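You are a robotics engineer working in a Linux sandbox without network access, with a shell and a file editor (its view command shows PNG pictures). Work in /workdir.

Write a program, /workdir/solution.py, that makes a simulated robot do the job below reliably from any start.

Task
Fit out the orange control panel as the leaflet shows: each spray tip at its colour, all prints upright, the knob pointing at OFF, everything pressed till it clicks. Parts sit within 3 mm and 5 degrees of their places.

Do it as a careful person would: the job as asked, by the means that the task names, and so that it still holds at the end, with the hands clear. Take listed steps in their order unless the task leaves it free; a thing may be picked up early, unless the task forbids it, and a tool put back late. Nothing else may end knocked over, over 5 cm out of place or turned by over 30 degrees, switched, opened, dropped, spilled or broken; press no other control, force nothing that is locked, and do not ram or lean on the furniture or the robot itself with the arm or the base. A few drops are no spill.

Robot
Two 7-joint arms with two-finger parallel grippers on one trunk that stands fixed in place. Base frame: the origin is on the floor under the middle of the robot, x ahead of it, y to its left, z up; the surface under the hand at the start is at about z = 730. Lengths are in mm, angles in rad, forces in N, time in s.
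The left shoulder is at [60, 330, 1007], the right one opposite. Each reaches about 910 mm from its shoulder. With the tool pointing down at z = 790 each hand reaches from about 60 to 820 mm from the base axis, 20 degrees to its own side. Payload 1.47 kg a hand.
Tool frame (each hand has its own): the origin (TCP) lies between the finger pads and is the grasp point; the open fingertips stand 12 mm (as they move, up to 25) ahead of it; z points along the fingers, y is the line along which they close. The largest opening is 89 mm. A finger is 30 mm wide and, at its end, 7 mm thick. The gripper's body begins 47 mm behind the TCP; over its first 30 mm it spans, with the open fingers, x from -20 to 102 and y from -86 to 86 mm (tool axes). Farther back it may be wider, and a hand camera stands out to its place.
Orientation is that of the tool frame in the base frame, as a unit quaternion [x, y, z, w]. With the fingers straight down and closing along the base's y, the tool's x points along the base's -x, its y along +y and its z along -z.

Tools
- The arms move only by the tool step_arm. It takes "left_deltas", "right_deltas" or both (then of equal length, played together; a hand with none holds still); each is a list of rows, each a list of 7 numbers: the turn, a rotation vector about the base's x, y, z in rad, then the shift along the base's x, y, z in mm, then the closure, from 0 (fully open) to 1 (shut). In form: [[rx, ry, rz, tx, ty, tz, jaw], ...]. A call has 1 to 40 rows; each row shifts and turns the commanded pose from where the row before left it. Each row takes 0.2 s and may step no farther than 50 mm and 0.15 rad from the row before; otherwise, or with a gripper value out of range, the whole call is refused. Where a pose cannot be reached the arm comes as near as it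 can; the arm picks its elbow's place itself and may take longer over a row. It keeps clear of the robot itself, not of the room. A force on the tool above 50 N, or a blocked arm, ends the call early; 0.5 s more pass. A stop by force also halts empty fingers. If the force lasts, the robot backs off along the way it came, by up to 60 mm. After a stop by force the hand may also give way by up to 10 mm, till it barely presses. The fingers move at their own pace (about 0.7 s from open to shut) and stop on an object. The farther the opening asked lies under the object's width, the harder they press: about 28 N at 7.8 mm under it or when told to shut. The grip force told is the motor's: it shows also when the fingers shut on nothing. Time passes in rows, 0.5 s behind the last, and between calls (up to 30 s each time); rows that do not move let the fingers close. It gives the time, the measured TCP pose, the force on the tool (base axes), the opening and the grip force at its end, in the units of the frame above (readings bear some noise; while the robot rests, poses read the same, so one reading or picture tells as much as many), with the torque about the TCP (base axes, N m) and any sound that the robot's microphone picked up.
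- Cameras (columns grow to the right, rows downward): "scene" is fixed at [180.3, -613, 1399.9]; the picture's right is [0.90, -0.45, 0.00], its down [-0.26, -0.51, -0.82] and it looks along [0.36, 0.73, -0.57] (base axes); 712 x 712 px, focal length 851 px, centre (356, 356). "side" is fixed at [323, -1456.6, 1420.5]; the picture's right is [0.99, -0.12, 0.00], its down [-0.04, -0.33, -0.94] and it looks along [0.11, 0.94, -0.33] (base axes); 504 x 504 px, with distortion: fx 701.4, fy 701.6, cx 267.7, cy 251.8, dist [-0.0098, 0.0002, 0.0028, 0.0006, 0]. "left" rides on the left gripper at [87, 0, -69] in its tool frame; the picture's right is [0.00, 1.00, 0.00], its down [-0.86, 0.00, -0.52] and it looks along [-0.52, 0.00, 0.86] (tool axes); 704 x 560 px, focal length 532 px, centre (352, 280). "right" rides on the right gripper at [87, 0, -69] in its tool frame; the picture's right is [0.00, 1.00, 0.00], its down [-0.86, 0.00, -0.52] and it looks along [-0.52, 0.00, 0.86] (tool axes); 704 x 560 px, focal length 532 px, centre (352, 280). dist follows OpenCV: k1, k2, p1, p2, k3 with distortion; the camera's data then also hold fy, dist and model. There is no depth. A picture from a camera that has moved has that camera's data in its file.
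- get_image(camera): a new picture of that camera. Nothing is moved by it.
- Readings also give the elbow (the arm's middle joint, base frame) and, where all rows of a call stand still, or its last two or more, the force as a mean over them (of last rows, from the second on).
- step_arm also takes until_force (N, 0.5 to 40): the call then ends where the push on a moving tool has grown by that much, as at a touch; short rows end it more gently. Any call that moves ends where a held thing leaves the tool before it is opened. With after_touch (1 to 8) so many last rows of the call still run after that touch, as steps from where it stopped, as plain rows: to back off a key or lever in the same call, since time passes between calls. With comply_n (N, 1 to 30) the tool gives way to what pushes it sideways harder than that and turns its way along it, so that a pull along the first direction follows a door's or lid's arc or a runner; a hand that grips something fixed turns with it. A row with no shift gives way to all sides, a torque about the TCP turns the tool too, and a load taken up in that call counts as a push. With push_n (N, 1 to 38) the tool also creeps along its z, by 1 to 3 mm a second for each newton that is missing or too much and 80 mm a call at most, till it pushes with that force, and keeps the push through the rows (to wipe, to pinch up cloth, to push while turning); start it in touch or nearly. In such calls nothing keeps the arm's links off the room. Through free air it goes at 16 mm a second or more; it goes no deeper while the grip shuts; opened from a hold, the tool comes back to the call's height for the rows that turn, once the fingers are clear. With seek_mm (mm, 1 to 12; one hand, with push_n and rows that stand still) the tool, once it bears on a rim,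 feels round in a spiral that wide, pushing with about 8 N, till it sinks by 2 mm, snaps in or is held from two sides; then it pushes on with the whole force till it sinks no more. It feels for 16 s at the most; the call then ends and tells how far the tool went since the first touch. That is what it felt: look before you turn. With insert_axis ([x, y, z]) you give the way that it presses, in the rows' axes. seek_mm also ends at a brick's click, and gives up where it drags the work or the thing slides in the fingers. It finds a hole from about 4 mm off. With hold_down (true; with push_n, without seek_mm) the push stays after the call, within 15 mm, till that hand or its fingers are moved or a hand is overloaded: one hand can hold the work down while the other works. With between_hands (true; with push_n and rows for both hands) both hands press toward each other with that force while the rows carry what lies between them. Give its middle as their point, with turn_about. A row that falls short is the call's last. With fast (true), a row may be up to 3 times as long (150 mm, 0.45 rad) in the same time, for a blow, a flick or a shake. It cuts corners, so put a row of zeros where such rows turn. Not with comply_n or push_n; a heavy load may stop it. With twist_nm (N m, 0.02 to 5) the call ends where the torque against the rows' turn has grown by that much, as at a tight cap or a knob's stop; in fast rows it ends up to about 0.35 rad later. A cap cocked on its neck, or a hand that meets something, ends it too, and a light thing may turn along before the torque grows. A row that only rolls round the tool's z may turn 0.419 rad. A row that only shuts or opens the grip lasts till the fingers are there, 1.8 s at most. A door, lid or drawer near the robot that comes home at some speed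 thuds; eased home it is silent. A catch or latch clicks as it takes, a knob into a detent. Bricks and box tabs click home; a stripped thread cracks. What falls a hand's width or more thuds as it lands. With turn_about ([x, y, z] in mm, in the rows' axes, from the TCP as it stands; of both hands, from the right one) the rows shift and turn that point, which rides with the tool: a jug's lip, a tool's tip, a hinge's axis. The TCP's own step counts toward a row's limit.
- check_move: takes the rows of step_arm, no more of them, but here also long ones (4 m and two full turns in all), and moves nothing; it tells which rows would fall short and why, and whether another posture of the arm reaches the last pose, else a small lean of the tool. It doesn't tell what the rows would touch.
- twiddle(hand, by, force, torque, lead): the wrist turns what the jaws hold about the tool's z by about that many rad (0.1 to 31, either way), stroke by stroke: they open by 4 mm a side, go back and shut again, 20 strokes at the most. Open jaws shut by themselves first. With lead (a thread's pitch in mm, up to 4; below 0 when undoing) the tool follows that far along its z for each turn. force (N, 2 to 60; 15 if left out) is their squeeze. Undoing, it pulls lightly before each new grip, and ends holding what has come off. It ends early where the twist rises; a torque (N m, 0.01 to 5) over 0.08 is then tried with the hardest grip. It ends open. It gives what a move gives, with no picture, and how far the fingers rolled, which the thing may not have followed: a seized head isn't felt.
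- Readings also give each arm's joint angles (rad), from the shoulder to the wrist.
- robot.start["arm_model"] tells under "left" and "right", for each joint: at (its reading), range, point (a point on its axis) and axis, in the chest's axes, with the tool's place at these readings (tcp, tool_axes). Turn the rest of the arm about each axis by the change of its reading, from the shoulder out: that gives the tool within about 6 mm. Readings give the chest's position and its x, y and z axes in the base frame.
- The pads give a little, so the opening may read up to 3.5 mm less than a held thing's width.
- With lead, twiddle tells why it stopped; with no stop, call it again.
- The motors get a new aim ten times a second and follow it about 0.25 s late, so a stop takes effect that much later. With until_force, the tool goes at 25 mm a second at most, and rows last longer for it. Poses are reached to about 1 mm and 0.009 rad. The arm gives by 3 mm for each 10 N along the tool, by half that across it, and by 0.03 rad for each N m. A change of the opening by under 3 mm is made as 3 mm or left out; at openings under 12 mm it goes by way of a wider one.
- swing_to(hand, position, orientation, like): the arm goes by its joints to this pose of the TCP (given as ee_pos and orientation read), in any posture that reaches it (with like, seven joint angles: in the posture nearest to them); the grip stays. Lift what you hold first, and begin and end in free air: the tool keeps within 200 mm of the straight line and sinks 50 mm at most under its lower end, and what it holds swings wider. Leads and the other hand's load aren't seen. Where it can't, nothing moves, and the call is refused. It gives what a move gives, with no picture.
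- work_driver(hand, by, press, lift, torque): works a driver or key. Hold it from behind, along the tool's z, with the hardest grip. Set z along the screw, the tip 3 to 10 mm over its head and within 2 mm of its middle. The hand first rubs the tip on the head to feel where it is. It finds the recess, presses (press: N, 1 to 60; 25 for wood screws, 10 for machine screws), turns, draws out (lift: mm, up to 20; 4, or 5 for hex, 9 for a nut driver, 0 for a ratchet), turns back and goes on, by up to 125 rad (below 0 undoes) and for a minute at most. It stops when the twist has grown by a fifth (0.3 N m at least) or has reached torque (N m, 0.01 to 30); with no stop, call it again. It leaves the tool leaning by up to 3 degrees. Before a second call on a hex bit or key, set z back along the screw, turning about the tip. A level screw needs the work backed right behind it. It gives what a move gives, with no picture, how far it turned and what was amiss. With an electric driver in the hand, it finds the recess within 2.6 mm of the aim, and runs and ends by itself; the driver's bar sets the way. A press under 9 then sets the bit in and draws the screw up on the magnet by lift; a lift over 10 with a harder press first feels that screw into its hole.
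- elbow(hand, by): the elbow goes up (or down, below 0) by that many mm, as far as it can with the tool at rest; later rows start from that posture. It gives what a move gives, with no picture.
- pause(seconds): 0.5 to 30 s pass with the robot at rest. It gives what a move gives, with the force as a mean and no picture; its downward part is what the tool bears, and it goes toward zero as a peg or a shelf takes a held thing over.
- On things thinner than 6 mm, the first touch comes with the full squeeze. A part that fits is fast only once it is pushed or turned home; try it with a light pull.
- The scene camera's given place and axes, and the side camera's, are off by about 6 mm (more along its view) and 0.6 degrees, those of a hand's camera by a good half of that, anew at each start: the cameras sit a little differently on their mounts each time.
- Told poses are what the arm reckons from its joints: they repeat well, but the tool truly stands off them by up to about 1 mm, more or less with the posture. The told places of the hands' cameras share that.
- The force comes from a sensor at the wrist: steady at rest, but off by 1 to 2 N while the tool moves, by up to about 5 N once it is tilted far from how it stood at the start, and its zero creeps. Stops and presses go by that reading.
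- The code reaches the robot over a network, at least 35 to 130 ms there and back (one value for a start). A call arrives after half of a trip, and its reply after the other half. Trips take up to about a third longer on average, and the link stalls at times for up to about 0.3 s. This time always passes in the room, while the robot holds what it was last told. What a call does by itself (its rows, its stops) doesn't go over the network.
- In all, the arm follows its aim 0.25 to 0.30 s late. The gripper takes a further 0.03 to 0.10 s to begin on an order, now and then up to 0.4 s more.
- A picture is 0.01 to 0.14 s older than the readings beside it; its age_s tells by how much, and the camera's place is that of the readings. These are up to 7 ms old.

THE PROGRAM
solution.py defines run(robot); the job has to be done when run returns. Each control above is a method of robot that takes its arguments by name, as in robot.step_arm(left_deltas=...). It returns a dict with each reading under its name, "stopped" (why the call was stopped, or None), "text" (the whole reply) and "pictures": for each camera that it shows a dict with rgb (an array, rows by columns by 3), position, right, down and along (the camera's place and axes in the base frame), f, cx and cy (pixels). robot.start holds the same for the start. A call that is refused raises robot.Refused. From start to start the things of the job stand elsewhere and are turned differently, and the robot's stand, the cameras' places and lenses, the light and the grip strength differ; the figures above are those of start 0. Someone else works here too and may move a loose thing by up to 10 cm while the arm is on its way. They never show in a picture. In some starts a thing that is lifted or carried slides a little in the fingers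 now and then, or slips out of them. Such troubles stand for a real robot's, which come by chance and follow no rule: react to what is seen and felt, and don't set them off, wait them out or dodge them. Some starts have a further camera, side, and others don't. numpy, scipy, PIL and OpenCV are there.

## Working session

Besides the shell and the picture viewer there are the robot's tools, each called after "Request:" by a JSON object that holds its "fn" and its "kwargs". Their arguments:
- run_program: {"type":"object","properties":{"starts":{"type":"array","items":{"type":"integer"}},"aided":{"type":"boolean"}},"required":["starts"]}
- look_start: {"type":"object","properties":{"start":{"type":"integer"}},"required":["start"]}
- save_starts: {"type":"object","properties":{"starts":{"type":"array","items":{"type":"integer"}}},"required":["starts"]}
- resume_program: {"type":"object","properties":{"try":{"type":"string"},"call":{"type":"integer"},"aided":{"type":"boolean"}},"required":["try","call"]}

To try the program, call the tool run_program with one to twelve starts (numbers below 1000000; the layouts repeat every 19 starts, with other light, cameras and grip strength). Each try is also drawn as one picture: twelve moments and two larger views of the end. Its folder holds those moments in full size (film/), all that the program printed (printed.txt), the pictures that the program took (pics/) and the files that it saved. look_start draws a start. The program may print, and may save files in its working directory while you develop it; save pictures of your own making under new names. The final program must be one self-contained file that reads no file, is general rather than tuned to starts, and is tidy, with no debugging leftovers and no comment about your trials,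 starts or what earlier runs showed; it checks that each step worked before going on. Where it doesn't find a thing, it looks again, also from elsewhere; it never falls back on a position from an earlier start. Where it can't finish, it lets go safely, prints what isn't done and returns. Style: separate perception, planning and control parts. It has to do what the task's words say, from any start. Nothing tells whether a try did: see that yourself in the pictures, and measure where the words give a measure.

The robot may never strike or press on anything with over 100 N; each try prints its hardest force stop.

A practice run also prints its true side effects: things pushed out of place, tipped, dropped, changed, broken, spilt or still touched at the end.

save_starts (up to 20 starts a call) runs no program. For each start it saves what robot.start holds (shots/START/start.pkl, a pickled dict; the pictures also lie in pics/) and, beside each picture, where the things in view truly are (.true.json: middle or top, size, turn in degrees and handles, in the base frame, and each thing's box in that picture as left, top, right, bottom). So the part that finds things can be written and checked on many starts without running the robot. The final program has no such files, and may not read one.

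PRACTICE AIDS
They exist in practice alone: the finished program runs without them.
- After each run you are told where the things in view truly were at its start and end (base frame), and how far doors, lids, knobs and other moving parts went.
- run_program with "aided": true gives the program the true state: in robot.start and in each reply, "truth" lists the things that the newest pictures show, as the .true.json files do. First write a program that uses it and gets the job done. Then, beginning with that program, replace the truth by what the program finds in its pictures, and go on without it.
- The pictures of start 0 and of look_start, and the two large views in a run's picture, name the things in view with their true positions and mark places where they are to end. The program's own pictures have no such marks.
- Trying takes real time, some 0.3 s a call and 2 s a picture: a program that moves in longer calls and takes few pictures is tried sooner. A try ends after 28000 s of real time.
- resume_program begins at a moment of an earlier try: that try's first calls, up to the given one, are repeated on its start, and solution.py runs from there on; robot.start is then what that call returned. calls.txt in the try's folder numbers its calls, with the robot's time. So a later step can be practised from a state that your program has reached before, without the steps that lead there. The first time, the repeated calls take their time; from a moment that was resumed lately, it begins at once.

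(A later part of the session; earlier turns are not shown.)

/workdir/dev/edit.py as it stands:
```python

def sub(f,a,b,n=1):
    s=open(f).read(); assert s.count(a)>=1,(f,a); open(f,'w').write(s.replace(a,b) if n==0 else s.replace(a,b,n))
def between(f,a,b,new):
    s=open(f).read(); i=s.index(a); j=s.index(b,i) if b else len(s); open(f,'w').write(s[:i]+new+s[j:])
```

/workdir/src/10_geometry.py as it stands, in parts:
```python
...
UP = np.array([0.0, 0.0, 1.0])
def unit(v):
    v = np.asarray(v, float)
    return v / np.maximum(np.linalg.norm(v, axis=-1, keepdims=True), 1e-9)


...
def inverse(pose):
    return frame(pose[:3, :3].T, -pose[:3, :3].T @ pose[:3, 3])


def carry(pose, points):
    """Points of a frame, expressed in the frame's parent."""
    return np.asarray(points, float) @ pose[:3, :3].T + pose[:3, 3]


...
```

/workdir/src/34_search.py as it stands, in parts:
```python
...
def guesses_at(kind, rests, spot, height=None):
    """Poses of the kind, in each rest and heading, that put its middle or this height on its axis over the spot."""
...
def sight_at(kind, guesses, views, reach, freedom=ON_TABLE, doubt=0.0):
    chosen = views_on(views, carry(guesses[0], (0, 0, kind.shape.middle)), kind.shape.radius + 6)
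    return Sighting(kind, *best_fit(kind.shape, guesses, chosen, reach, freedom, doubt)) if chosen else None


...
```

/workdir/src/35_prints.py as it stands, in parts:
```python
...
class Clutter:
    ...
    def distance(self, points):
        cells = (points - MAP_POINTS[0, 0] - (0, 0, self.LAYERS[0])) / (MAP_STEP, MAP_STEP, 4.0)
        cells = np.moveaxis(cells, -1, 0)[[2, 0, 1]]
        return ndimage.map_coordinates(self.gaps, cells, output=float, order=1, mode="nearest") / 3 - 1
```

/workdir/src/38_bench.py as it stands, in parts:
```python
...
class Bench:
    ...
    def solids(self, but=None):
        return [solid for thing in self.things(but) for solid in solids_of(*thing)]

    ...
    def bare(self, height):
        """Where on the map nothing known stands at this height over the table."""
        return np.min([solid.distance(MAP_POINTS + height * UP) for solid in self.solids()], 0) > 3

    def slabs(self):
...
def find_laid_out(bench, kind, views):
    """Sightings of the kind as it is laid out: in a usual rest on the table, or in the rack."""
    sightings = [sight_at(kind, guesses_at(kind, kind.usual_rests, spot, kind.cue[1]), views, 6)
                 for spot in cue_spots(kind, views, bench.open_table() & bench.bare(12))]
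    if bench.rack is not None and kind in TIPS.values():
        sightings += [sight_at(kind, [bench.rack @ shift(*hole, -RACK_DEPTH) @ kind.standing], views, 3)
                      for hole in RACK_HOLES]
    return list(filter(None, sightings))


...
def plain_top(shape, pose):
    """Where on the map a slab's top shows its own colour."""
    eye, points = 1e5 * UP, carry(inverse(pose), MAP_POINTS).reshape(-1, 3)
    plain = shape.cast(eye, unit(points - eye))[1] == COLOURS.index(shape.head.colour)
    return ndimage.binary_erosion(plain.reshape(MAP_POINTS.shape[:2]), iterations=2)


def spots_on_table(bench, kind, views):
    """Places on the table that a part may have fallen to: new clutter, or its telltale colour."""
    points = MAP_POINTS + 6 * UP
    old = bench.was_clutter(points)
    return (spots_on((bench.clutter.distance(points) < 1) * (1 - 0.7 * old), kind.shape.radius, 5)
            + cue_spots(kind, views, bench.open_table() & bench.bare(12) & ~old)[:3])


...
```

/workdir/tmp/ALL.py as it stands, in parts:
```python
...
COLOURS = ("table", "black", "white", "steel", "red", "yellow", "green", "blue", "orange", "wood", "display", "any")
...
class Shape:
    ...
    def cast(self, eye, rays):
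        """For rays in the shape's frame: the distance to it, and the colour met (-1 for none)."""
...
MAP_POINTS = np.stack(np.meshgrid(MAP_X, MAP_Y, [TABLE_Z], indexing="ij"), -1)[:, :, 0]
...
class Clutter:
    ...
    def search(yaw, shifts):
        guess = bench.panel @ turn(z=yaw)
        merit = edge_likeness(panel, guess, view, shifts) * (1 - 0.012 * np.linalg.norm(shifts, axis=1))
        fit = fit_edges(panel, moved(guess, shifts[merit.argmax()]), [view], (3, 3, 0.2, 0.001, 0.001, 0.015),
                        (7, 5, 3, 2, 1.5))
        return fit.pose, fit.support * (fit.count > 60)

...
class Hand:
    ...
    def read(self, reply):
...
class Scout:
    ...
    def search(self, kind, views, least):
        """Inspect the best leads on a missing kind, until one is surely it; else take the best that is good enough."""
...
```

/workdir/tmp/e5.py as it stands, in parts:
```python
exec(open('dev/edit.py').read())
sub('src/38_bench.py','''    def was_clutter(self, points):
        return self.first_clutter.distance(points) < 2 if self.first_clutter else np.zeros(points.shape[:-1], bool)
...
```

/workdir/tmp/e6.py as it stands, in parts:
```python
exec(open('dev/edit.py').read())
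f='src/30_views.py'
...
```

```bash
cd /workdir && cat > tmp/e7.py <<'EOF'
exec(open('dev/edit.py').read())
between('src/38_bench.py','    eye, points = 1e5 * UP','def spots_on_table','''    eye, points = 1e5 * UP, carry(inverse(pose), MAP_POINTS)
    plain = np.linalg.norm(points, axis=-1) < shape.radius
    plain[plain] = shape.cast(eye, unit(points[plain] - eye))[1] == COLOURS.index(shape.head.colour)
    return ndimage.binary_erosion(plain, iterations=2)


''')
EOF
python3 tmp/e7.py && python3 tmp/mem.py 028_start20 | cut -c1-200 | sed -n 10,16p; for s in 30 31 32; do echo == $s; grep -n -B14 -A12 "SETBACK\|STOPPED" runs/028_start$s/notes.txt | cut -c1-220; done
```

```text
[('grommet', 0.766, [689.1, 443.6, 737.5]), ('grommet', 0.685, [797.8, 394.6, 737.9]), ('gauge', 0.641, [446.3, 153.1, 743.9]), ('grommet', 0.638, [459.7, 458.7, 737.6]), ('red tip', 0.554, [629.2, -3
laid out       rss 243 peak 252  t 34.2
24828
clutter        rss 254 peak 254  t 35.8
[0.42, 0.11, 0.23, 0.12, 0.08, 0.13, 0.14, 0.17, 0.17, 0.17, 0.12, 0.11, 0.04, 0.14, 0.42, 0.13, 0.2, 0.25, 0.24, 0.43, 0.01, 0.3, 0.02, 0.02, 0.05, 0.03, 0.05, 0.03, 0.07, 0.08, 0.06, 0.06, 0.05]
leads          rss 260 peak 351  t 61.2
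route grommet  rss 266 peak 351  t 62.3
== 30
144-489    21 [1.6 -0.3 -1.2|0.2 -0.8 -0.1] [-4.2 1.0 19.9]
145-490 == rocker [746.1 41.9 746.1] up0 [('left', 12, (1.3))]
146-494 seen 0.52 [-0.4 0.6 0.1|-0.1 0.0 0.4]
147-497 seen 0.58 [-0.1 0.4 0.2|0.3 -0.3 -0.5]
148-506 grip 23.90 23.70 27.20 [-0.4 0.2 0.3] [-0.5 0.4 -0.4|-0.4 -0.3 0.0]
149-511 in hand 0.62 [-0.5 -0.2 -0.2|0.3 -0.1 -0.0] 23.90
150-511 panel 0.69 [1.6 -0.1 -0.0|0.1 -0.0 -0.3]
151-514 in hand 0.60 [-0.1 -0.0 0.1|-0.0 -0.2 0.1] 23.90
152-514 panel 0.66 [-0.2 -0.4 0.1|0.1 -0.1 0.0]
153-517 in hand 0.57 [-0.1 -0.0 0.1|0.1 -0.1 0.1] 23.90
154-517 panel 0.65 [-0.0 -0.1 -0.0|-0.0 0.0 -0.0]
155-526 hover [-0.1 0.4 18.3|-0.1 -0.2 -0.2]
156-527 touch [0.1 -0.3 14.2|-0.1 -0.2 -0.2] [-0.4 0.0 0.4] True
157-528 push [0.3 -0.6 14.0|-0.2 -0.4 -0.4] [-2.4 0.7 5.2]
158:529 STOPPED stopped in row 3 (left hand): it sank and bears again, or is held from two sides; the commanded pose is now the measured one
159-529 seek [0.3 0.7 5.7|0.1 -0.1 -0.1] [-2.1 0.8 6.5]
160-536 panel 0.59 [1.2 0.7 0.1|0.1 -0.0 0.3]
161-536 seated 0.62 [-0.0 -0.2 1.8|0.7 -0.5 1.1]
162-542 top [0.4 -0.4 1.4|0.1 -0.1 -0.1] [-0.4 0.3 0.8]
163-543    7 [0.7 -0.6 1.0|-0.0 -0.1 -0.1] [-2.5 0.7 5.9]
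164-544 HEARD snap
165-544    17 [1.3 -0.9 0.2|-0.0 -0.5 -0.2] [-3.8 1.4 14.4]
166-545 == indicator [548.6 321.8 741.8] up90 [('left', 110, (1.4)), ('left', -35, (2.0)), ('right', 12, (1.3))]
167-549 seen 0.66 [0.1 0.8 -0.0|-0.0 -0.0 0.1]
168-552 seen 0.71 [0.3 -0.1 0.0|-0.0 -0.2 0.1]
169-563 grip 22.10 22 24.70 [-0.2 -0.0 0.4] [0.0 -0.4 -0.3|0.1 0.3 0.3]
170-568 in hand 0.65 [0.1 -0.2 0.1|-0.1 1.6 0.4] 22.10
--
233-755    17 [0.4 0.5 -0.2|-0.4 -0.5 -0.1] [-1.3 -0.0 9.9]
234-756 == yellow tip [434.7 -145.6 741.5] up90 [('left', -35, (2.2))]
235-761 seen 0.58 [0.6 -0.3 -0.0|0.2 -0.5 -2.8]
236-764 seen 0.59 [-0.0 0.2 0.0|-0.1 0.2 -0.1]
237-771 grip 22.10 21.90 25.80 [-0.2 0.1 0.6] [-0.0 -0.1 0.2|-0.1 0.0 -0.1]
238-777 in hand 0.74 [-0.1 -0.2 -0.0|0.2 -0.4 -0.1] 22.10
239-777 panel 0.64 [0.2 -0.1 0.1|-0.0 -0.0 -0.1]
240-780 in hand 0.73 [-0.0 -0.0 0.0|0.0 -0.1 -0.0] 22.10
241-780 panel 0.53 [-0.1 -0.5 0.1|0.1 0.0 -0.0]
242-783 in hand 0.71 [-0.0 -0.0 0.0|0.0 0.1 -0.0] 22.10
243-783 panel 0.48 [-0.0 -0.1 -0.1|0.0 0.0 0.0]
244-792 hover [0.4 -0.2 18.6|0.2 -0.2 0.1]
245-793 touch [-0.2 0.0 15.2|0.2 -0.2 0.1] [-0.3 0.6 0.5] True
246-794 push [0.1 -0.1 14.9|0.4 -0.4 0.1] [-1.9 0.8 5.8]
247:795 STOPPED stopped in row 3 (left hand): it sank and bears again, or is held from two sides; the commanded pose is now the measured one
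248-795 seek [-0.5 0.0 4.5|0.3 -0.8 0.1] [-0.9 0.9 6.2]
249-802 panel 0.66 [-0.6 -0.3 0.1|-0.0 -0.0 -0.4]
250-804 top [-0.1 0.2 6.1|-0.1 0.3 0.2] [-0.3 0.2 1.1]
251-805    7 [0.8 0.5 5.3|-0.2 0.0 0.2] [-0.3 0.2 4.1]
252-806 HEARD snap
253-806    17 [0.7 0.3 -0.5|-0.3 -0.3 0.2] [-0.1 0.0 9.3]
254-807 == white tip [468.1 -9.8 741.4] up90 [('right', 90, (1.1)), ('right', -35, (2.2))]
255-812 seen 0.44 [-0.6 -0.1 -0.0|0.0 -0.1 -0.2]
256-815 seen 0.43 [0.0 0.1 0.1|0.0 -0.3 0.0]
257-825 grip 22.10 21.90 26.70 [0.3 0.4 -0.2] [0.1 -0.1 -0.5|0.0 -0.0 -0.2]
258-830 in hand 0.67 [-0.6 0.2 0.0|0.0 0.3 0.1] 22.10
259-832 down [0.5 -0.7 0.8|0.0 -0.2 0.1] True
--
295-954 touch [0.8 0.2 15.3|-0.1 -0.2 -0.0] [1.3 0.4 0.6] True
296-955 push [1.1 0.3 11.3|-0.0 -0.2 0.0] [1.8 0.5 2.8]
297-956 push [0.8 -0.1 6.2|-0.0 -0.1 0.0] [1.8 0.4 3.2]
298-964 panel 0.64 [0.1 0.5 0.0|0.0 0.0 0.1]
299-969 top [0.1 0.5 6.1|-0.0 -0.2 0.0] [-0.1 0.6 0.9]
300-970    7 [0.4 0.3 5.1|0.1 -0.2 0.0] [-1.2 1.1 5.0]
301-971 HEARD snap
302-971    17 [-0.1 0.2 -0.7|-0.1 -0.6 0.0] [-2.1 1.3 10.0]
303-972 == black tip [580.9 -52.8 741.1] up90 [('left', 'E0_33', (2.1)), ('right', -35, (2.2))]
304-976 seen 0.47 [0.7 -0.5 0.0|-0.0 -0.0 0.3]
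305-977 == black tip [581.5 -53.3 741.1] up90 [('left', 'E0_33', (2.1)), ('right', -35, (2.2))]
306-981 seen 0.48 [-0.1 0.2 0.0|0.1 0.1 0.0]
307-984 seen 0.48 [-0.0 -0.0 0.1|-0.0 -0.1 -0.2]
308-997 grip 22.80 33.00 1.50 [2.2 -0.6 5.3] [1.2 -0.0 1.7|-0.2 -0.3 -0.1]
309:997 SETBACK Setback('the fingers missed the black tip') 
310-1047 slab 0.62 [631.4 131.4 763.7] -93.73
311-1047 rack 0.54 [585.6 -84.2 745.3] 0.09
312-1078 inspect black tip 0.38 [584.7 -56.1 741.0] 4 0.42 [583.8 -56.3 740.9] up90
313-1092 inspect black tip 0.16 [685.3 272.6 741.0] 4 0.08 [689.6 287.4 774.6] up105
314-1102 inspect black tip 0.15 [685.4 24.2 740.9] 3 0.20 [683.7 29.9 774.1] up73
315-1102 stock [('black tip', 0.42, [584.0, -56.0, 741.0])] []
316-1102 == black tip [583.3 -56.1 740.9] up90 [('right', 'E0_16', (2.2)), ('right', -35, (2.2))]
317-1107 seen 0.48 [0.3 -0.0 0.0|0.0 0.1 1.3]
318-1110 seen 0.43 [-0.1 -0.5 0.1|0.0 0.0 0.2]
319-1121 grip 15.60 16.00 27.50 [0.6 0.1 -0.2] [0.5 -0.1 0.2|-0.1 0.3 0.5]
320-1126 down [-0.2 -0.4 0.1|-0.0 0.0 -0.1] True
321-1128 == black tip [334.8 54.6 741.0] up90 [('right', -35, (2.2))]
== 31
145-459    21 [0.3 0.1 -1.2|0.2 -0.3 -0.3] [-5.1 0.5 20.8]
146-460 == rocker [630.7 439.3 746.8] up0 [('left', 24, (1.4))]
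147-464 seen 0.65 [0.1 -0.6 -0.0|0.1 0.1 -0.2]
148-467 seen 0.56 [-0.2 -0.1 -0.1|-0.3 0.3 0.2]
149-477 grip 32.10 31.70 26.50 [0.9 0.6 -0.2] [-0.4 -0.2 0.3|-0.2 -0.2 -0.3]
150-482 in hand 0.65 [-1.1 0.1 2.0|1.1 3.2 0.6] 32.10
151-482 panel 0.70 [-0.2 0.4 -0.5|0.1 0.0 -0.1]
152-485 in hand 0.66 [0.0 -0.0 -0.0|-0.0 0.4 -0.0] 32.10
153-485 panel 0.68 [0.1 0.1 -0.1|0.0 0.0 -0.0]
154-488 in hand 0.67 [-0.1 0.0 0.1|0.0 0.1 -0.0] 32.10
155-488 panel 0.73 [0.3 0.1 0.2|-0.0 -0.0 -0.0]
156-497 hover [-0.1 -0.7 18.4|0.2 -0.2 0.1]
157-498 touch [0.0 -0.4 13.6|0.2 -0.2 0.1] [0.2 0.9 -0.7] True
158-499 push [1.2 -0.1 13.8|-0.2 -0.7 -0.0] [-1.8 1.4 6.2]
159:500 STOPPED stopped in row 3 (left hand): it sank and bears again, or is held from two sides; the commanded pose is now the measured one
160-500 seek [1.2 -0.5 2.1|1.2 -0.9 0.3] [-1.4 1.4 5.6]
161-507 panel 0.62 [1.7 -0.3 -0.2|-0.1 0.0 0.4]
162-507 seated 0.54 [-0.1 0.0 1.7|-0.8 -0.8 -1.5]
163-511 top [0.3 -0.5 1.6|0.0 -0.0 -0.2] [0.5 1.0 -0.2]
164-512    7 [1.3 -1.1 1.0|-0.0 -0.2 -0.2] [-1.4 1.6 5.9]
165-513 HEARD snap
166-513    17 [1.1 -0.9 -0.0|-0.1 -0.3 -0.2] [-3.1 2.0 14.1]
167-514 == indicator [747.9 361.9 741.5] up90 [('left', 55, (2.4)), ('left', 0, (1.2))]
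168-518 seen 0.68 [-1.2 0.6 0.0|0.1 0.2 -0.3]
169-521 seen 0.68 [-0.0 -0.0 -0.2|3.4 3.4 0.6]
170-534 grip 22.00 22 24.20 [1.0 1.1 -0.8] [0.3 0.1 -0.6|-0.0 0.2 -0.0]
171-540 in hand 0.66 [-0.8 0.1 0.2|0.1 0.1 0.1] 22.00
--
190-600    17 [0.2 -0.7 -1.3|0.1 -0.8 -0.1] [-4.2 2.0 14.1]
191-601 == knob [510.7 85.9 730.4] up1 [('left', 0, (1.1))]
192-605 seen 0.55 [-0.4 -0.7 -0.0|-0.2 -0.2 0.8]
193-608 seen 0.45 [-0.1 0.1 0.1|-0.0 -0.4 0.2]
194-615 grip 31.60 31.40 25.20 [0.7 0.9 -0.2] [0.2 -0.1 0.3|-0.4 0.1 0.1]
195-620 in hand 0.71 [0.6 -0.1 -0.7|0.7 -0.8 0.0] 31.60
196-620 panel 0.62 [1.1 -0.3 -0.5|0.1 -0.0 0.1]
197-623 in hand 0.74 [-0.0 -0.0 0.0|-0.1 0.0 -0.0] 31.60
198-623 panel 0.50 [-0.1 -0.1 0.4|-0.0 0.0 -0.1]
199-626 in hand 0.70 [0.0 0.0 -0.0|0.0 0.1 -0.3] 31.60
200-626 panel 0.52 [-0.1 -0.0 0.2|-0.0 -0.0 0.1]
201-635 hover [0.1 0.5 13.1|0.2 0.0 0.1]
202-636 touch [0.0 0.1 9.5|0.0 0.1 0.1] [0.2 0.6 -0.2] True
203-637 push [1.0 -0.6 9.4|-0.0 -0.1 0.1] [-1.7 1.7 5.9]
204:638 STOPPED stopped in row 3 (left hand): it sank and bears again, or is held from two sides; the commanded pose is now the measured one
205-638 seek [0.3 -1.7 0.6|0.2 -1.4 -0.0] [-1.2 1.7 6.5]
206-645 panel 0.62 [1.1 -0.9 -0.3|0.1 -0.0 0.2]
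207-645 seated 0.59 [0.1 -0.1 1.8|0.5 -0.6 -1.0]
208-652 top [0.9 0.2 1.1|-0.2 0.0 0.1] [0.4 1.0 -0.1]
209-653    7 [1.0 0.2 1.0|-0.3 -0.1 0.1] [-1.2 1.8 5.2]
210-654    17 [1.4 0.0 0.7|-0.3 -0.4 0.1] [-4.0 3.1 14.8]
211-655 HEARD snap
212-655    21 [0.9 0.2 -0.3|-0.6 -0.4 0.1] [-4.8 3.6 20.4]
213-656 == red tip [679.4 -34.9 750.9] up0 [('left', 12, (1.2))]
214-660 seen 0.72 [-0.3 0.4 0.1|0.1 0.1 0.0]
215-663 seen 0.67 [0.0 -0.1 0.4|0.3 0.1 0.0]
216-671 grip 21.60 21.90 25.00 [0.3 1.4 -0.2] [-0.3 -0.4 -0.7|0.0 -0.3 0.0]
--
231-702    17 [0.5 0.1 -0.2|-0.3 -0.4 0.2] [-1.4 0.8 10.6]
232-703 == white tip [590.9 -34.6 751.6] up0 [('left', 0, (1.1))]
233-707 seen 0.62 [0.6 -0.4 0.1|-0.0 0.2 0.0]
234-710 seen 0.51 [-0.3 0.2 0.4|0.3 0.3 0.0]
235-720 grip 21.60 21.90 25.40 [0.2 1.3 -0.5] [0.0 0.2 0.7|0.2 -0.1 -0.3]
236-725 in hand 0.62 [0.0 -0.1 0.0|-0.1 -0.2 -0.0] 21.60
237-725 panel 0.70 [-0.1 0.5 0.5|0.1 0.1 0.0]
238-728 in hand 0.63 [-0.0 -0.0 0.1|-0.1 0.1 0.0] 21.60
239-728 panel 0.60 [-0.4 -0.2 0.2|0.0 0.2 0.0]
240-731 in hand 0.64 [0.3 -0.0 -0.3|-0.1 0.0 0.0] 21.60
241-731 panel 0.56 [-0.0 0.2 0.2|0.0 0.1 0.0]
242-740 hover [-0.3 0.7 18.3|-0.3 -0.2 -0.1]
243-741 touch [0.2 0.2 14.8|-0.3 -0.2 -0.1] [0.3 1.2 -0.2] True
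244-742 push [0.7 0.2 14.6|-0.4 -0.3 -0.1] [-2.2 1.9 5.4]
245:743 STOPPED stopped in row 3 (left hand): it sank and bears again, or is held from two sides; the commanded pose is now the measured one
246-743 seek [0.4 0.3 4.7|-0.4 -0.4 -0.3] [-1.2 1.4 5.3]
247-750 panel 0.68 [1.4 -0.0 0.1|-0.0 -0.0 -0.0]
248-757 top [1.0 0.0 5.5|-0.2 0.2 -0.3] [0.1 1.3 0.0]
249-758    7 [1.1 -0.1 4.0|-0.4 -0.0 -0.3] [-0.8 1.3 4.4]
250-759 HEARD snap
251-759    17 [0.7 0.0 -1.0|-0.5 -0.3 -0.3] [-1.1 1.5 9.7]
252-760 == green tip [764.0 -36.8 742.5] up65 [('left', 35, (1.8))]
253-764 seen 0.59 [-1.1 -0.5 0.2|-0.1 -0.0 -0.1]
254-767 seen 0.54 [0.3 0.4 0.3|-0.1 -0.0 -0.1]
255-779 grip 21.60 21.90 25.00 [1.0 1.3 -0.6] [0.5 0.4 -0.1|-0.1 -0.2 0.1]
256-785 in hand 0.85 [0.0 -0.0 -0.4|0.0 -0.1 -0.0] 21.60
257-785 panel 0.68 [-0.9 -0.0 -0.1|0.1 0.0 0.1]
--
281-857 touch [-0.1 -0.6 14.8|0.1 -0.1 0.4] [-1.9 -1.0 0.3] True
282-858 push [0.4 -0.2 11.7|0.1 -0.2 0.5] [-3.2 -1.9 3.0]
283-859 push [0.2 -0.3 11.2|0.4 -0.5 0.4] [-2.6 -1.6 5.0]
284-860 seek [1.8 -3.9 5.6|0.5 -0.3 -0.1] [-2.0 -1.2 7.7]
285-868 panel 0.67 [2.9 -3.6 0.3|0.1 0.0 -0.7]
286-875 top [0.4 -0.7 4.7|0.3 0.1 -0.1] [0.1 1.5 0.0]
287-876    7 [0.5 -1.1 4.5|0.1 -0.1 -0.1] [-1.4 1.9 5.1]
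288-877 HEARD snap
289-877    17 [0.0 0.0 -0.6|0.0 -0.4 -0.1] [-1.6 2.4 10.0]
290-878 == yellow tip [555.6 1.8 741.0] up90 [('left', 90, (1.7)), ('left', -35, (2.3))]
291-882 seen 0.52 [0.8 -0.9 -0.1|-0.1 0.0 -0.1]
292-885 seen 0.42 [-0.0 0.3 -0.0|-0.2 0.0 -0.1]
293-897 grip 21.60 21.90 24.70 [0.0 1.4 -0.5] [-0.1 -0.2 0.6|-0.1 0.0 -0.4]
294-900 HEARD thud
295:900 STOPPED stopped (left hand): the held thing left the tool; the commanded pose is now the measured one
296:900 SETBACK Setback('the yellow tip slipped out of the fingers') 
297-949 slab 0.65 [646.2 186.6 763.8] -90.57
298-949 rack 0.49 [634.9 -35.4 745.6] 0.20
299-982 inspect yellow tip 0.58 [503.4 19.8 746.7] 5 0.51 [503.3 19.9 746.2] up180
300-982 stock [('yellow tip', 0.51, [503.0, 20.0, 746.0])] []
301-982 == yellow tip [503.3 19.9 745.6] up180 [('left', -125, (2.7)), ('left', -35, (2.3))]
302-989 seen 0.77 [-0.8 -0.5 0.0|0.0 -0.3 -0.0]
303-992 seen 0.72 [0.1 0.1 0.1|-0.2 -0.0 -0.0]
304-999 grip 21.60 21.90 25.40 [1.9 1.7 -0.9] [0.3 0.3 -0.4|-0.0 -0.1 -0.2]
305-1005 in hand 0.69 [0.6 0.0 2.6|0.3 7.0 0.5] 21.60
306-1007 down [-0.2 0.2 2.8|0.1 -0.1 -0.0] True
307-1009 == yellow tip [424.8 55.2 741.0] up90 [('left', -35, (2.3))]
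308-1014 seen 0.68 [1.7 1.6 -0.0|-0.6 0.6 1.0]
== 32
97-308    21 [0.7 -0.7 -0.1|-0.5 -1.0 -0.0] [-3.5 1.6 19.4]
98-309 == meter [493.7 18.7 746.4] up0 [('left', 0, (1.2))]
99-313 seen 0.64 [0.7 -0.8 -0.3|0.1 0.7 0.2]
100-316 seen 0.61 [0.7 0.5 -0.6|-0.1 -1.3 -0.1]
101-326 grip 25.90 26.20 27.30 [0.1 -0.3 -0.1] [-0.0 0.2 -0.1|0.2 0.1 0.3]
102-331 in hand 0.72 [-0.4 -0.2 0.1|0.1 -1.0 -0.3] 25.90
103-331 panel 0.71 [1.1 0.5 0.3|-0.0 0.0 0.1]
104-334 in hand 0.73 [-0.3 -0.0 0.1|0.1 0.7 0.1] 25.90
105-334 panel 0.67 [0.4 -0.3 0.0|-0.1 -0.0 -0.1]
106-337 in hand 0.72 [-0.1 -0.0 0.3|0.0 -1.0 -0.0] 25.90
107-337 panel 0.66 [-0.1 0.1 -0.1|-0.1 -0.0 0.2]
108-346 hover [0.5 0.9 18.0|0.3 0.0 -0.3]
109-347 touch [0.8 0.6 14.3|0.3 0.0 -0.3] [0.3 -0.4 0.1] True
110-348 push [0.7 0.5 14.2|0.5 -0.0 -0.4] [-0.9 -0.6 5.9]
111:349 STOPPED stopped in row 3 (left hand): it sank and bears again, or is held from two sides; the commanded pose is now the measured one
112-349 seek [0.1 -0.8 1.0|-1.8 -1.1 -0.6] [-1.3 -0.1 6.5]
113-356 panel 0.68 [0.8 -0.5 -0.6|-0.0 0.1 -0.1]
114-356 seated 0.57 [0.1 -0.3 0.9|-0.3 -0.3 -0.2]
115-363 top [0.7 0.2 1.8|0.0 0.4 0.2] [0.4 -0.2 0.6]
116-364    7 [1.0 0.2 1.7|-0.1 0.2 0.2] [-2.1 0.2 6.5]
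117-365    17 [1.3 -0.1 1.6|-0.1 -0.2 0.2] [-4.2 1.0 15.1]
118-366 HEARD snap
119-366    21 [1.0 0.3 0.5|0.0 -0.2 0.2] [-5.2 1.1 20.6]
120-367 == gauge [366.4 130.2 745.8] up0 [('left', 0, (1.2))]
121-371 seen 0.78 [0.1 0.3 0.1|-0.0 -0.6 26.8]
122-372 == gauge [366.5 130.4 745.9] up0 [('left', 0, (1.2))]
123-376 seen 0.78 [0.3 0.1 -0.1|0.3 0.1 -0.3]
--
146-443 panel 0.69 [-0.8 0.4 -0.4|0.0 0.0 -0.1]
147-446 in hand 0.67 [0.1 -0.0 -0.0|-0.1 0.3 -0.0] 32.00
148-446 panel 0.63 [-0.5 -0.0 -0.2|0.0 -0.0 0.0]
149-449 in hand 0.65 [0.1 -0.1 -0.1|-0.0 0.0 -0.0] 32.00
150-449 panel 0.65 [0.3 0.1 0.0|0.0 -0.0 -0.1]
151-458 hover [-0.1 0.7 18.6|-0.0 -0.2 -0.0]
152-459 touch [0.3 0.0 14.1|-0.0 -0.2 -0.0] [0.5 -0.1 0.5] True
153-460 push [0.2 -0.1 6.0|-0.0 -0.2 -0.0] [0.5 0.1 1.2]
154-467 panel 0.62 [-0.4 -0.4 -0.2|0.0 0.0 0.6]
155-467 seated 0.60 [-0.1 0.2 1.1|0.2 -0.5 -0.1]
156-474 top [0.2 -0.4 1.7|-0.0 -0.1 0.1] [0.1 -0.1 1.1]
157-475    7 [0.4 -0.5 1.5|-0.1 -0.2 0.1] [-1.1 0.2 5.2]
158-476 HEARD snap
159-476    17 [1.4 -0.8 0.6|-0.1 -0.5 0.1] [-2.4 0.9 14.7]
160:477 STOPPED stopped in row 3 (left hand): the held thing left the tool; the commanded pose is now the measured one
161-478 == indicator [435.1 92.0 741.5] up89 [('right', 90, (1.2)), ('right', -35, (2.0)), ('left', 0, (1.2))]
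162-483 seen 0.57 [-0.5 -0.1 -0.0|0.1 0.1 0.1]
163-486 seen 0.55 [0.1 -0.0 -0.0|0.0 0.0 0.1]
164-498 grip 21.60 22 24.10 [-0.2 0.2 -0.2] [0.0 0.5 -0.1|-0.2 0.0 -0.1]
165-503 in hand 0.72 [-0.6 0.0 -0.1|-0.0 0.2 -0.2] 21.60
166-505 down [1.0 0.4 0.6|-0.2 -0.2 0.4] True
167-507 == indicator [411.1 145.5 741.0] up90 [('right', -35, (2.0)), ('left', 0, (1.2))]
168-512 seen 0.70 [-0.6 -11.2 0.0|-0.0 0.0 0.3]
169-513 == indicator [410.5 134.3 741.0] up90 [('right', -35, (2.0)), ('left', 0, (1.2))]
170-517 seen 0.50 [-0.0 0.3 0.0|-0.0 0.1 0.4]
171-520 seen 0.70 [-0.1 0.2 0.0|-0.0 0.0 -0.6]
172-530 grip 21.60 22 26.00 [-0.1 0.4 0.0] [0.5 0.1 -0.1|-0.1 -0.1 -0.2]
--
212-648    21 [0.3 -0.7 -0.1|-0.2 -0.4 0.1] [-4.5 1.4 20.5]
213-649 == yellow tip [330.8 55.1 740.7] up90 [('left', -35, (2.3))]
214-654 seen 0.65 [1.5 -1.2 0.0|0.6 -0.3 0.5]
215-657 seen 0.69 [-0.2 -0.2 -0.0|-0.4 0.2 -0.0]
216-667 grip 22.00 21.90 26.70 [0.1 -0.1 1.4] [0.4 0.2 0.3|-0.2 -0.3 0.1]
217-675 in hand 0.79 [-0.1 -0.1 0.1|-0.0 -1.0 0.0] 22.00
218-675 panel 0.73 [1.0 0.8 -0.2|-0.1 0.1 -0.4]
219-678 in hand 0.73 [-0.0 -0.0 0.1|0.0 0.4 -0.0] 22.00
220-678 panel 0.73 [0.4 -0.7 0.1|-0.1 0.1 0.1]
221-681 in hand 0.76 [0.1 0.0 -0.1|-0.0 0.0 0.0] 22.00
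222-681 panel 0.68 [-0.1 0.3 -0.2|0.1 0.1 0.1]
223-690 hover [-0.2 0.3 18.6|-0.2 0.0 -0.2]
224-691 touch [-0.1 -0.4 14.9|-0.3 -0.1 -0.2] [0.2 -1.3 0.3] True
225-692 push [-0.0 -0.4 14.7|-0.5 0.1 -0.2] [-2.0 -1.6 5.8]
226:693 STOPPED stopped in row 3 (left hand): it sank and bears again, or is held from two sides; the commanded pose is now the measured one
227-693 seek [-0.4 -0.1 4.4|-0.2 -0.9 0.3] [-1.8 -0.8 5.6]
228-700 panel 0.71 [0.4 0.6 -0.1|-0.1 -0.1 -0.1]
229-707 top [1.5 -0.1 6.1|0.2 0.2 0.0] [0.7 -0.3 1.4]
230-708    7 [1.8 -0.3 5.6|0.1 -0.0 0.0] [0.3 -0.2 4.5]
231-709 HEARD snap
232-709    17 [1.2 0.1 -0.3|0.1 -0.2 0.0] [0.0 -0.2 9.7]
233-710 == black tip [564.5 -92.6 741.6] up90 [('right', 55, (2.4))]
234-715 seen 0.58 [-0.1 0.6 -0.3|0.4 0.3 0.6]
235-718 seen 0.64 [0.5 -0.2 -0.2|0.1 0.1 -0.1]
236-724 grip 22.00 21.90 24.90 [-0.0 0.0 -0.4] [-0.4 -0.1 -0.1|-0.2 0.1 0.2]
237-732 in hand 0.76 [0.0 -0.0 -0.6|-0.0 -0.3 -0.0] 22.00
238-732 panel 0.66 [-1.0 0.1 0.0|-0.1 -0.1 -0.1]
--
277-850 down [-0.1 0.2 -0.3|0.2 0.1 -0.1] True
278-852 == green tip [334.9 55.2 741.0] up90 [('right', -35, (2.2))]
279-857 seen 0.56 [2.2 0.9 -0.0|-0.1 -0.1 0.2]
280-860 seen 0.63 [-0.1 0.4 0.0|-0.0 -0.0 0.0]
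281-866 grip 21.60 21.90 25.40 [-0.0 0.3 -0.5] [-0.1 -0.4 0.3|-0.1 -0.0 0.1]
282-872 in hand 0.70 [-0.2 0.0 0.4|-0.1 -0.9 0.0] 21.60
283-872 panel 0.64 [-1.0 -0.1 -0.3|-0.0 0.0 -0.1]
284-875 in hand 0.73 [-0.2 -0.0 0.2|-0.1 -0.2 0.0] 21.60
285-875 panel 0.67 [0.2 0.1 0.1|-0.0 0.0 -0.1]
286-878 in hand 0.70 [-0.1 0.0 0.1|-0.0 0.1 0.0] 21.60
287-878 panel 0.61 [0.2 0.3 -0.2|0.1 0.1 -0.1]
288-879 hover [-0.0 -0.3 18.2|0.1 0.1 0.4]
289-880 touch [0.7 0.1 15.2|0.1 -0.2 0.3] [0.9 -0.2 0.6] True
290-881 push [1.0 0.1 14.7|0.3 -0.4 0.2] [0.6 -1.4 3.8]
291:882 STOPPED stopped in row 3 (right hand): it sank and bears again, or is held from two sides; the commanded pose is now the measured one
292-882 seek [0.8 -0.2 4.0|0.3 -0.6 0.2] [0.3 -1.3 5.2]
293-890 panel 0.68 [-0.0 -0.3 0.2|-0.0 -0.0 0.2]
294-892 top [0.3 -0.2 5.6|0.2 -0.2 -0.0] [1.1 -0.5 1.9]
295-893    7 [1.2 -0.3 5.4|0.2 -0.4 -0.0] [0.6 -0.3 4.9]
296-894    17 [0.9 0.0 2.9|0.1 -0.8 -0.0] [-0.3 0.1 11.5]
297-895 HEARD snap
298-895    21 [-0.3 0.0 -0.6|-0.0 -1.1 -0.0] [-1.0 -0.1 17.1]
299-896 == red tip [635.4 -70.8 740.8] up89 [('right', -90, (2.3)), ('left', -35, (2.3))]
300-901 seen 0.59 [0.3 -1.1 0.0|0.1 0.1 -1.0]
301-904 seen 0.58 [-0.0 0.8 0.1|0.2 0.1 0.1]
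302-912 grip 21.60 21.90 24.90 [0.0 0.3 0.0] [-0.0 0.2 -0.3|0.3 -0.2 -0.1]
303-917 in hand 0.65 [-0.8 -0.0 0.1|0.0 1.9 -0.2] 21.60
--
311-947 in hand 0.78 [-0.1 -0.0 0.1|0.0 -0.3 -0.0] 21.60
312-947 panel 0.67 [0.5 0.3 0.1|-0.0 -0.1 0.1]
313-950 in hand 0.77 [-0.2 -0.0 0.2|0.1 -0.1 -0.1] 21.60
314-950 panel 0.66 [0.5 -0.4 -0.0|-0.1 -0.2 0.1]
315-959 hover [-0.5 0.9 18.5|0.1 0.0 -0.2]
316-960 touch [0.4 0.5 15.7|0.0 0.1 -0.2] [1.4 -0.9 0.8] True
317-961 push [0.5 0.1 11.8|0.1 0.3 -0.3] [1.6 -1.3 2.9]
318-962 push [0.2 0.2 7.6|0.1 0.3 -0.3] [1.7 -1.2 3.8]
319-963 push [0.2 0.4 5.9|0.0 0.2 -0.2] [0.5 -0.3 3.4]
320-970 panel 0.71 [0.2 0.7 -0.3|-0.0 -0.1 0.2]
321-973 top [-0.0 -0.1 5.8|-0.0 -0.3 0.2] [1.2 -0.4 1.6]
322-974    7 [0.6 -0.5 5.8|-0.1 -0.4 0.2] [0.0 -0.6 5.3]
323-975    17 [0.3 -0.3 3.7|-0.3 -0.5 0.2] [-1.0 -0.4 12.3]
324-976 HEARD snap
325:976 STOPPED stopped in row 3 (left hand): the force on the tool passed its limit at 50 N (the readings are from after the stop); the commanded pose is now the measured one
326-976    21 [-0.6 -0.3 0.4|-0.3 -0.4 0.2] [-1.4 -0.2 14.9]
```

```bash
cd /workdir && cat > tmp/e8.py <<'EOF'
exec(open('dev/edit.py').read())
sub('src/38_bench.py','''        return np.min([solid.distance(MAP_POINTS + height * UP) for solid in self.solids()], 0) > 3
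''','''        points = MAP_POINTS + height * UP
        return reduce(np.minimum, (solid.distance(points) for solid in self.solids())) > 3
''')
sub('src/38_bench.py','''    sightings = [sight_at(kind, guesses_at(kind, kind.usual_rests, spot, kind.cue[1]), views, 6)''','''    sightings = [sight_at(kind, guesses_at(kind, kind.usual_rests, spot, kind.cue[1]), views, 6)''')
EOF
python3 tmp/e8.py && python3 tmp/mem.py 028_start20 | cut -c1-100 | sed -n 11,30p; cat > dev/check.py <<'EOF'
import sys,re,glob,os
for d in sorted(glob.glob('/workdir/runs/%s*'%sys.argv[1])):
    if not os.path.exists(d+'/notes.txt'): continue
    L=open(d+'/notes.txt').read().split('\n')
    print(os.path.basename(d),len(L),'moves',sum(' == ' in l for l in L),'seeks',sum(' seek ' in l for l in L),[l[:110] for l in L if re.search('SETBACK|shove|refused|Traceback|passed its limit|thud|blocked| met ',l)])
EOF
python3 dev/check.py 028
```

```text
laid out       rss 244 peak 253  t 35.0
24828
clutter        rss 251 peak 255  t 36.6
[0.42, 0.11, 0.23, 0.12, 0.08, 0.13, 0.14, 0.17, 0.17, 0.17, 0.12, 0.11, 0.04, 0.14, 0.42, 0.13, 0.2
leads          rss 264 peak 264  t 61.1
route grommet  rss 268 peak 276  t 62.2
route grommet  rss 270 peak 276  t 63.3
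route gauge    rss 284 peak 294  t 64.7
route grommet  rss 284 peak 294  t 65.8
route red tip  rss 286 peak 294  t 67.7
route grommet  rss 286 peak 294  t 68.8
route yellow tip rss 286 peak 297  t 69.4
route meter    rss 286 peak 297  t 70.3
route green tip rss 286 peak 297  t 72.1
route white tip rss 289 peak 300  t 75.7
route knob     rss 286 peak 300  t 77.2
route grommet  rss 286 peak 300  t 78.4
028_start19 2 moves 0 seeks 0 []
028_start20 320 moves 20 seeks 3 ['770 refused 3 it found no way there; nothing moved [ 0.38 -0.39  0.35  2.82  1.24  0.53  1.37] [ 0.58 -0.12  0', '773 refused 3 it found no way there; nothing moved [ 0.54 -0.12  0.05  2.59  1.56  0.02 -0.11] [ 0.29  0.28  0']
028_start21 316 moves 21 seeks 4 []
028_start22 316 moves 18 seeks 4 ['309 refused 3 it found no way there; nothing moved [ 0.46  0.98  0.03  0.88 -0.19  1.12 -2.37] [0.37 0.8  0.  ']
028_start23 323 moves 21 seeks 3 []
028_start30 340 moves 23 seeks 2 ['336 refused 3 it found no way there; nothing moved [ 0.3   0.83  0.05  1.14 -0.2   1.   -2.44] [0.41 0.77 0.  ', "997 SETBACK Setback('the fingers missed the black tip') "]
028_start31 327 moves 19 seeks 4 ['315 refused 3 it found no way there; nothing moved [-0.1   0.84 -0.    1.11 -0.44  1.29 -1.27] [0.24 0.74 0.  ', '900 HEARD thud', "900 SETBACK Setback('the yellow tip slipped out of the fingers') "]
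028_start32 327 moves 21 seeks 3 ['976 STOPPED stopped in row 3 (left hand): the force on the tool passed its limit at 50 N (the readings are fro']
028_start33 2 moves 0 seeks 0 []
028_start34 7 moves 0 seeks 0 []
028_start35 7 moves 0 seeks 0 []
028_start36 4 moves 0 seeks 0 []
```

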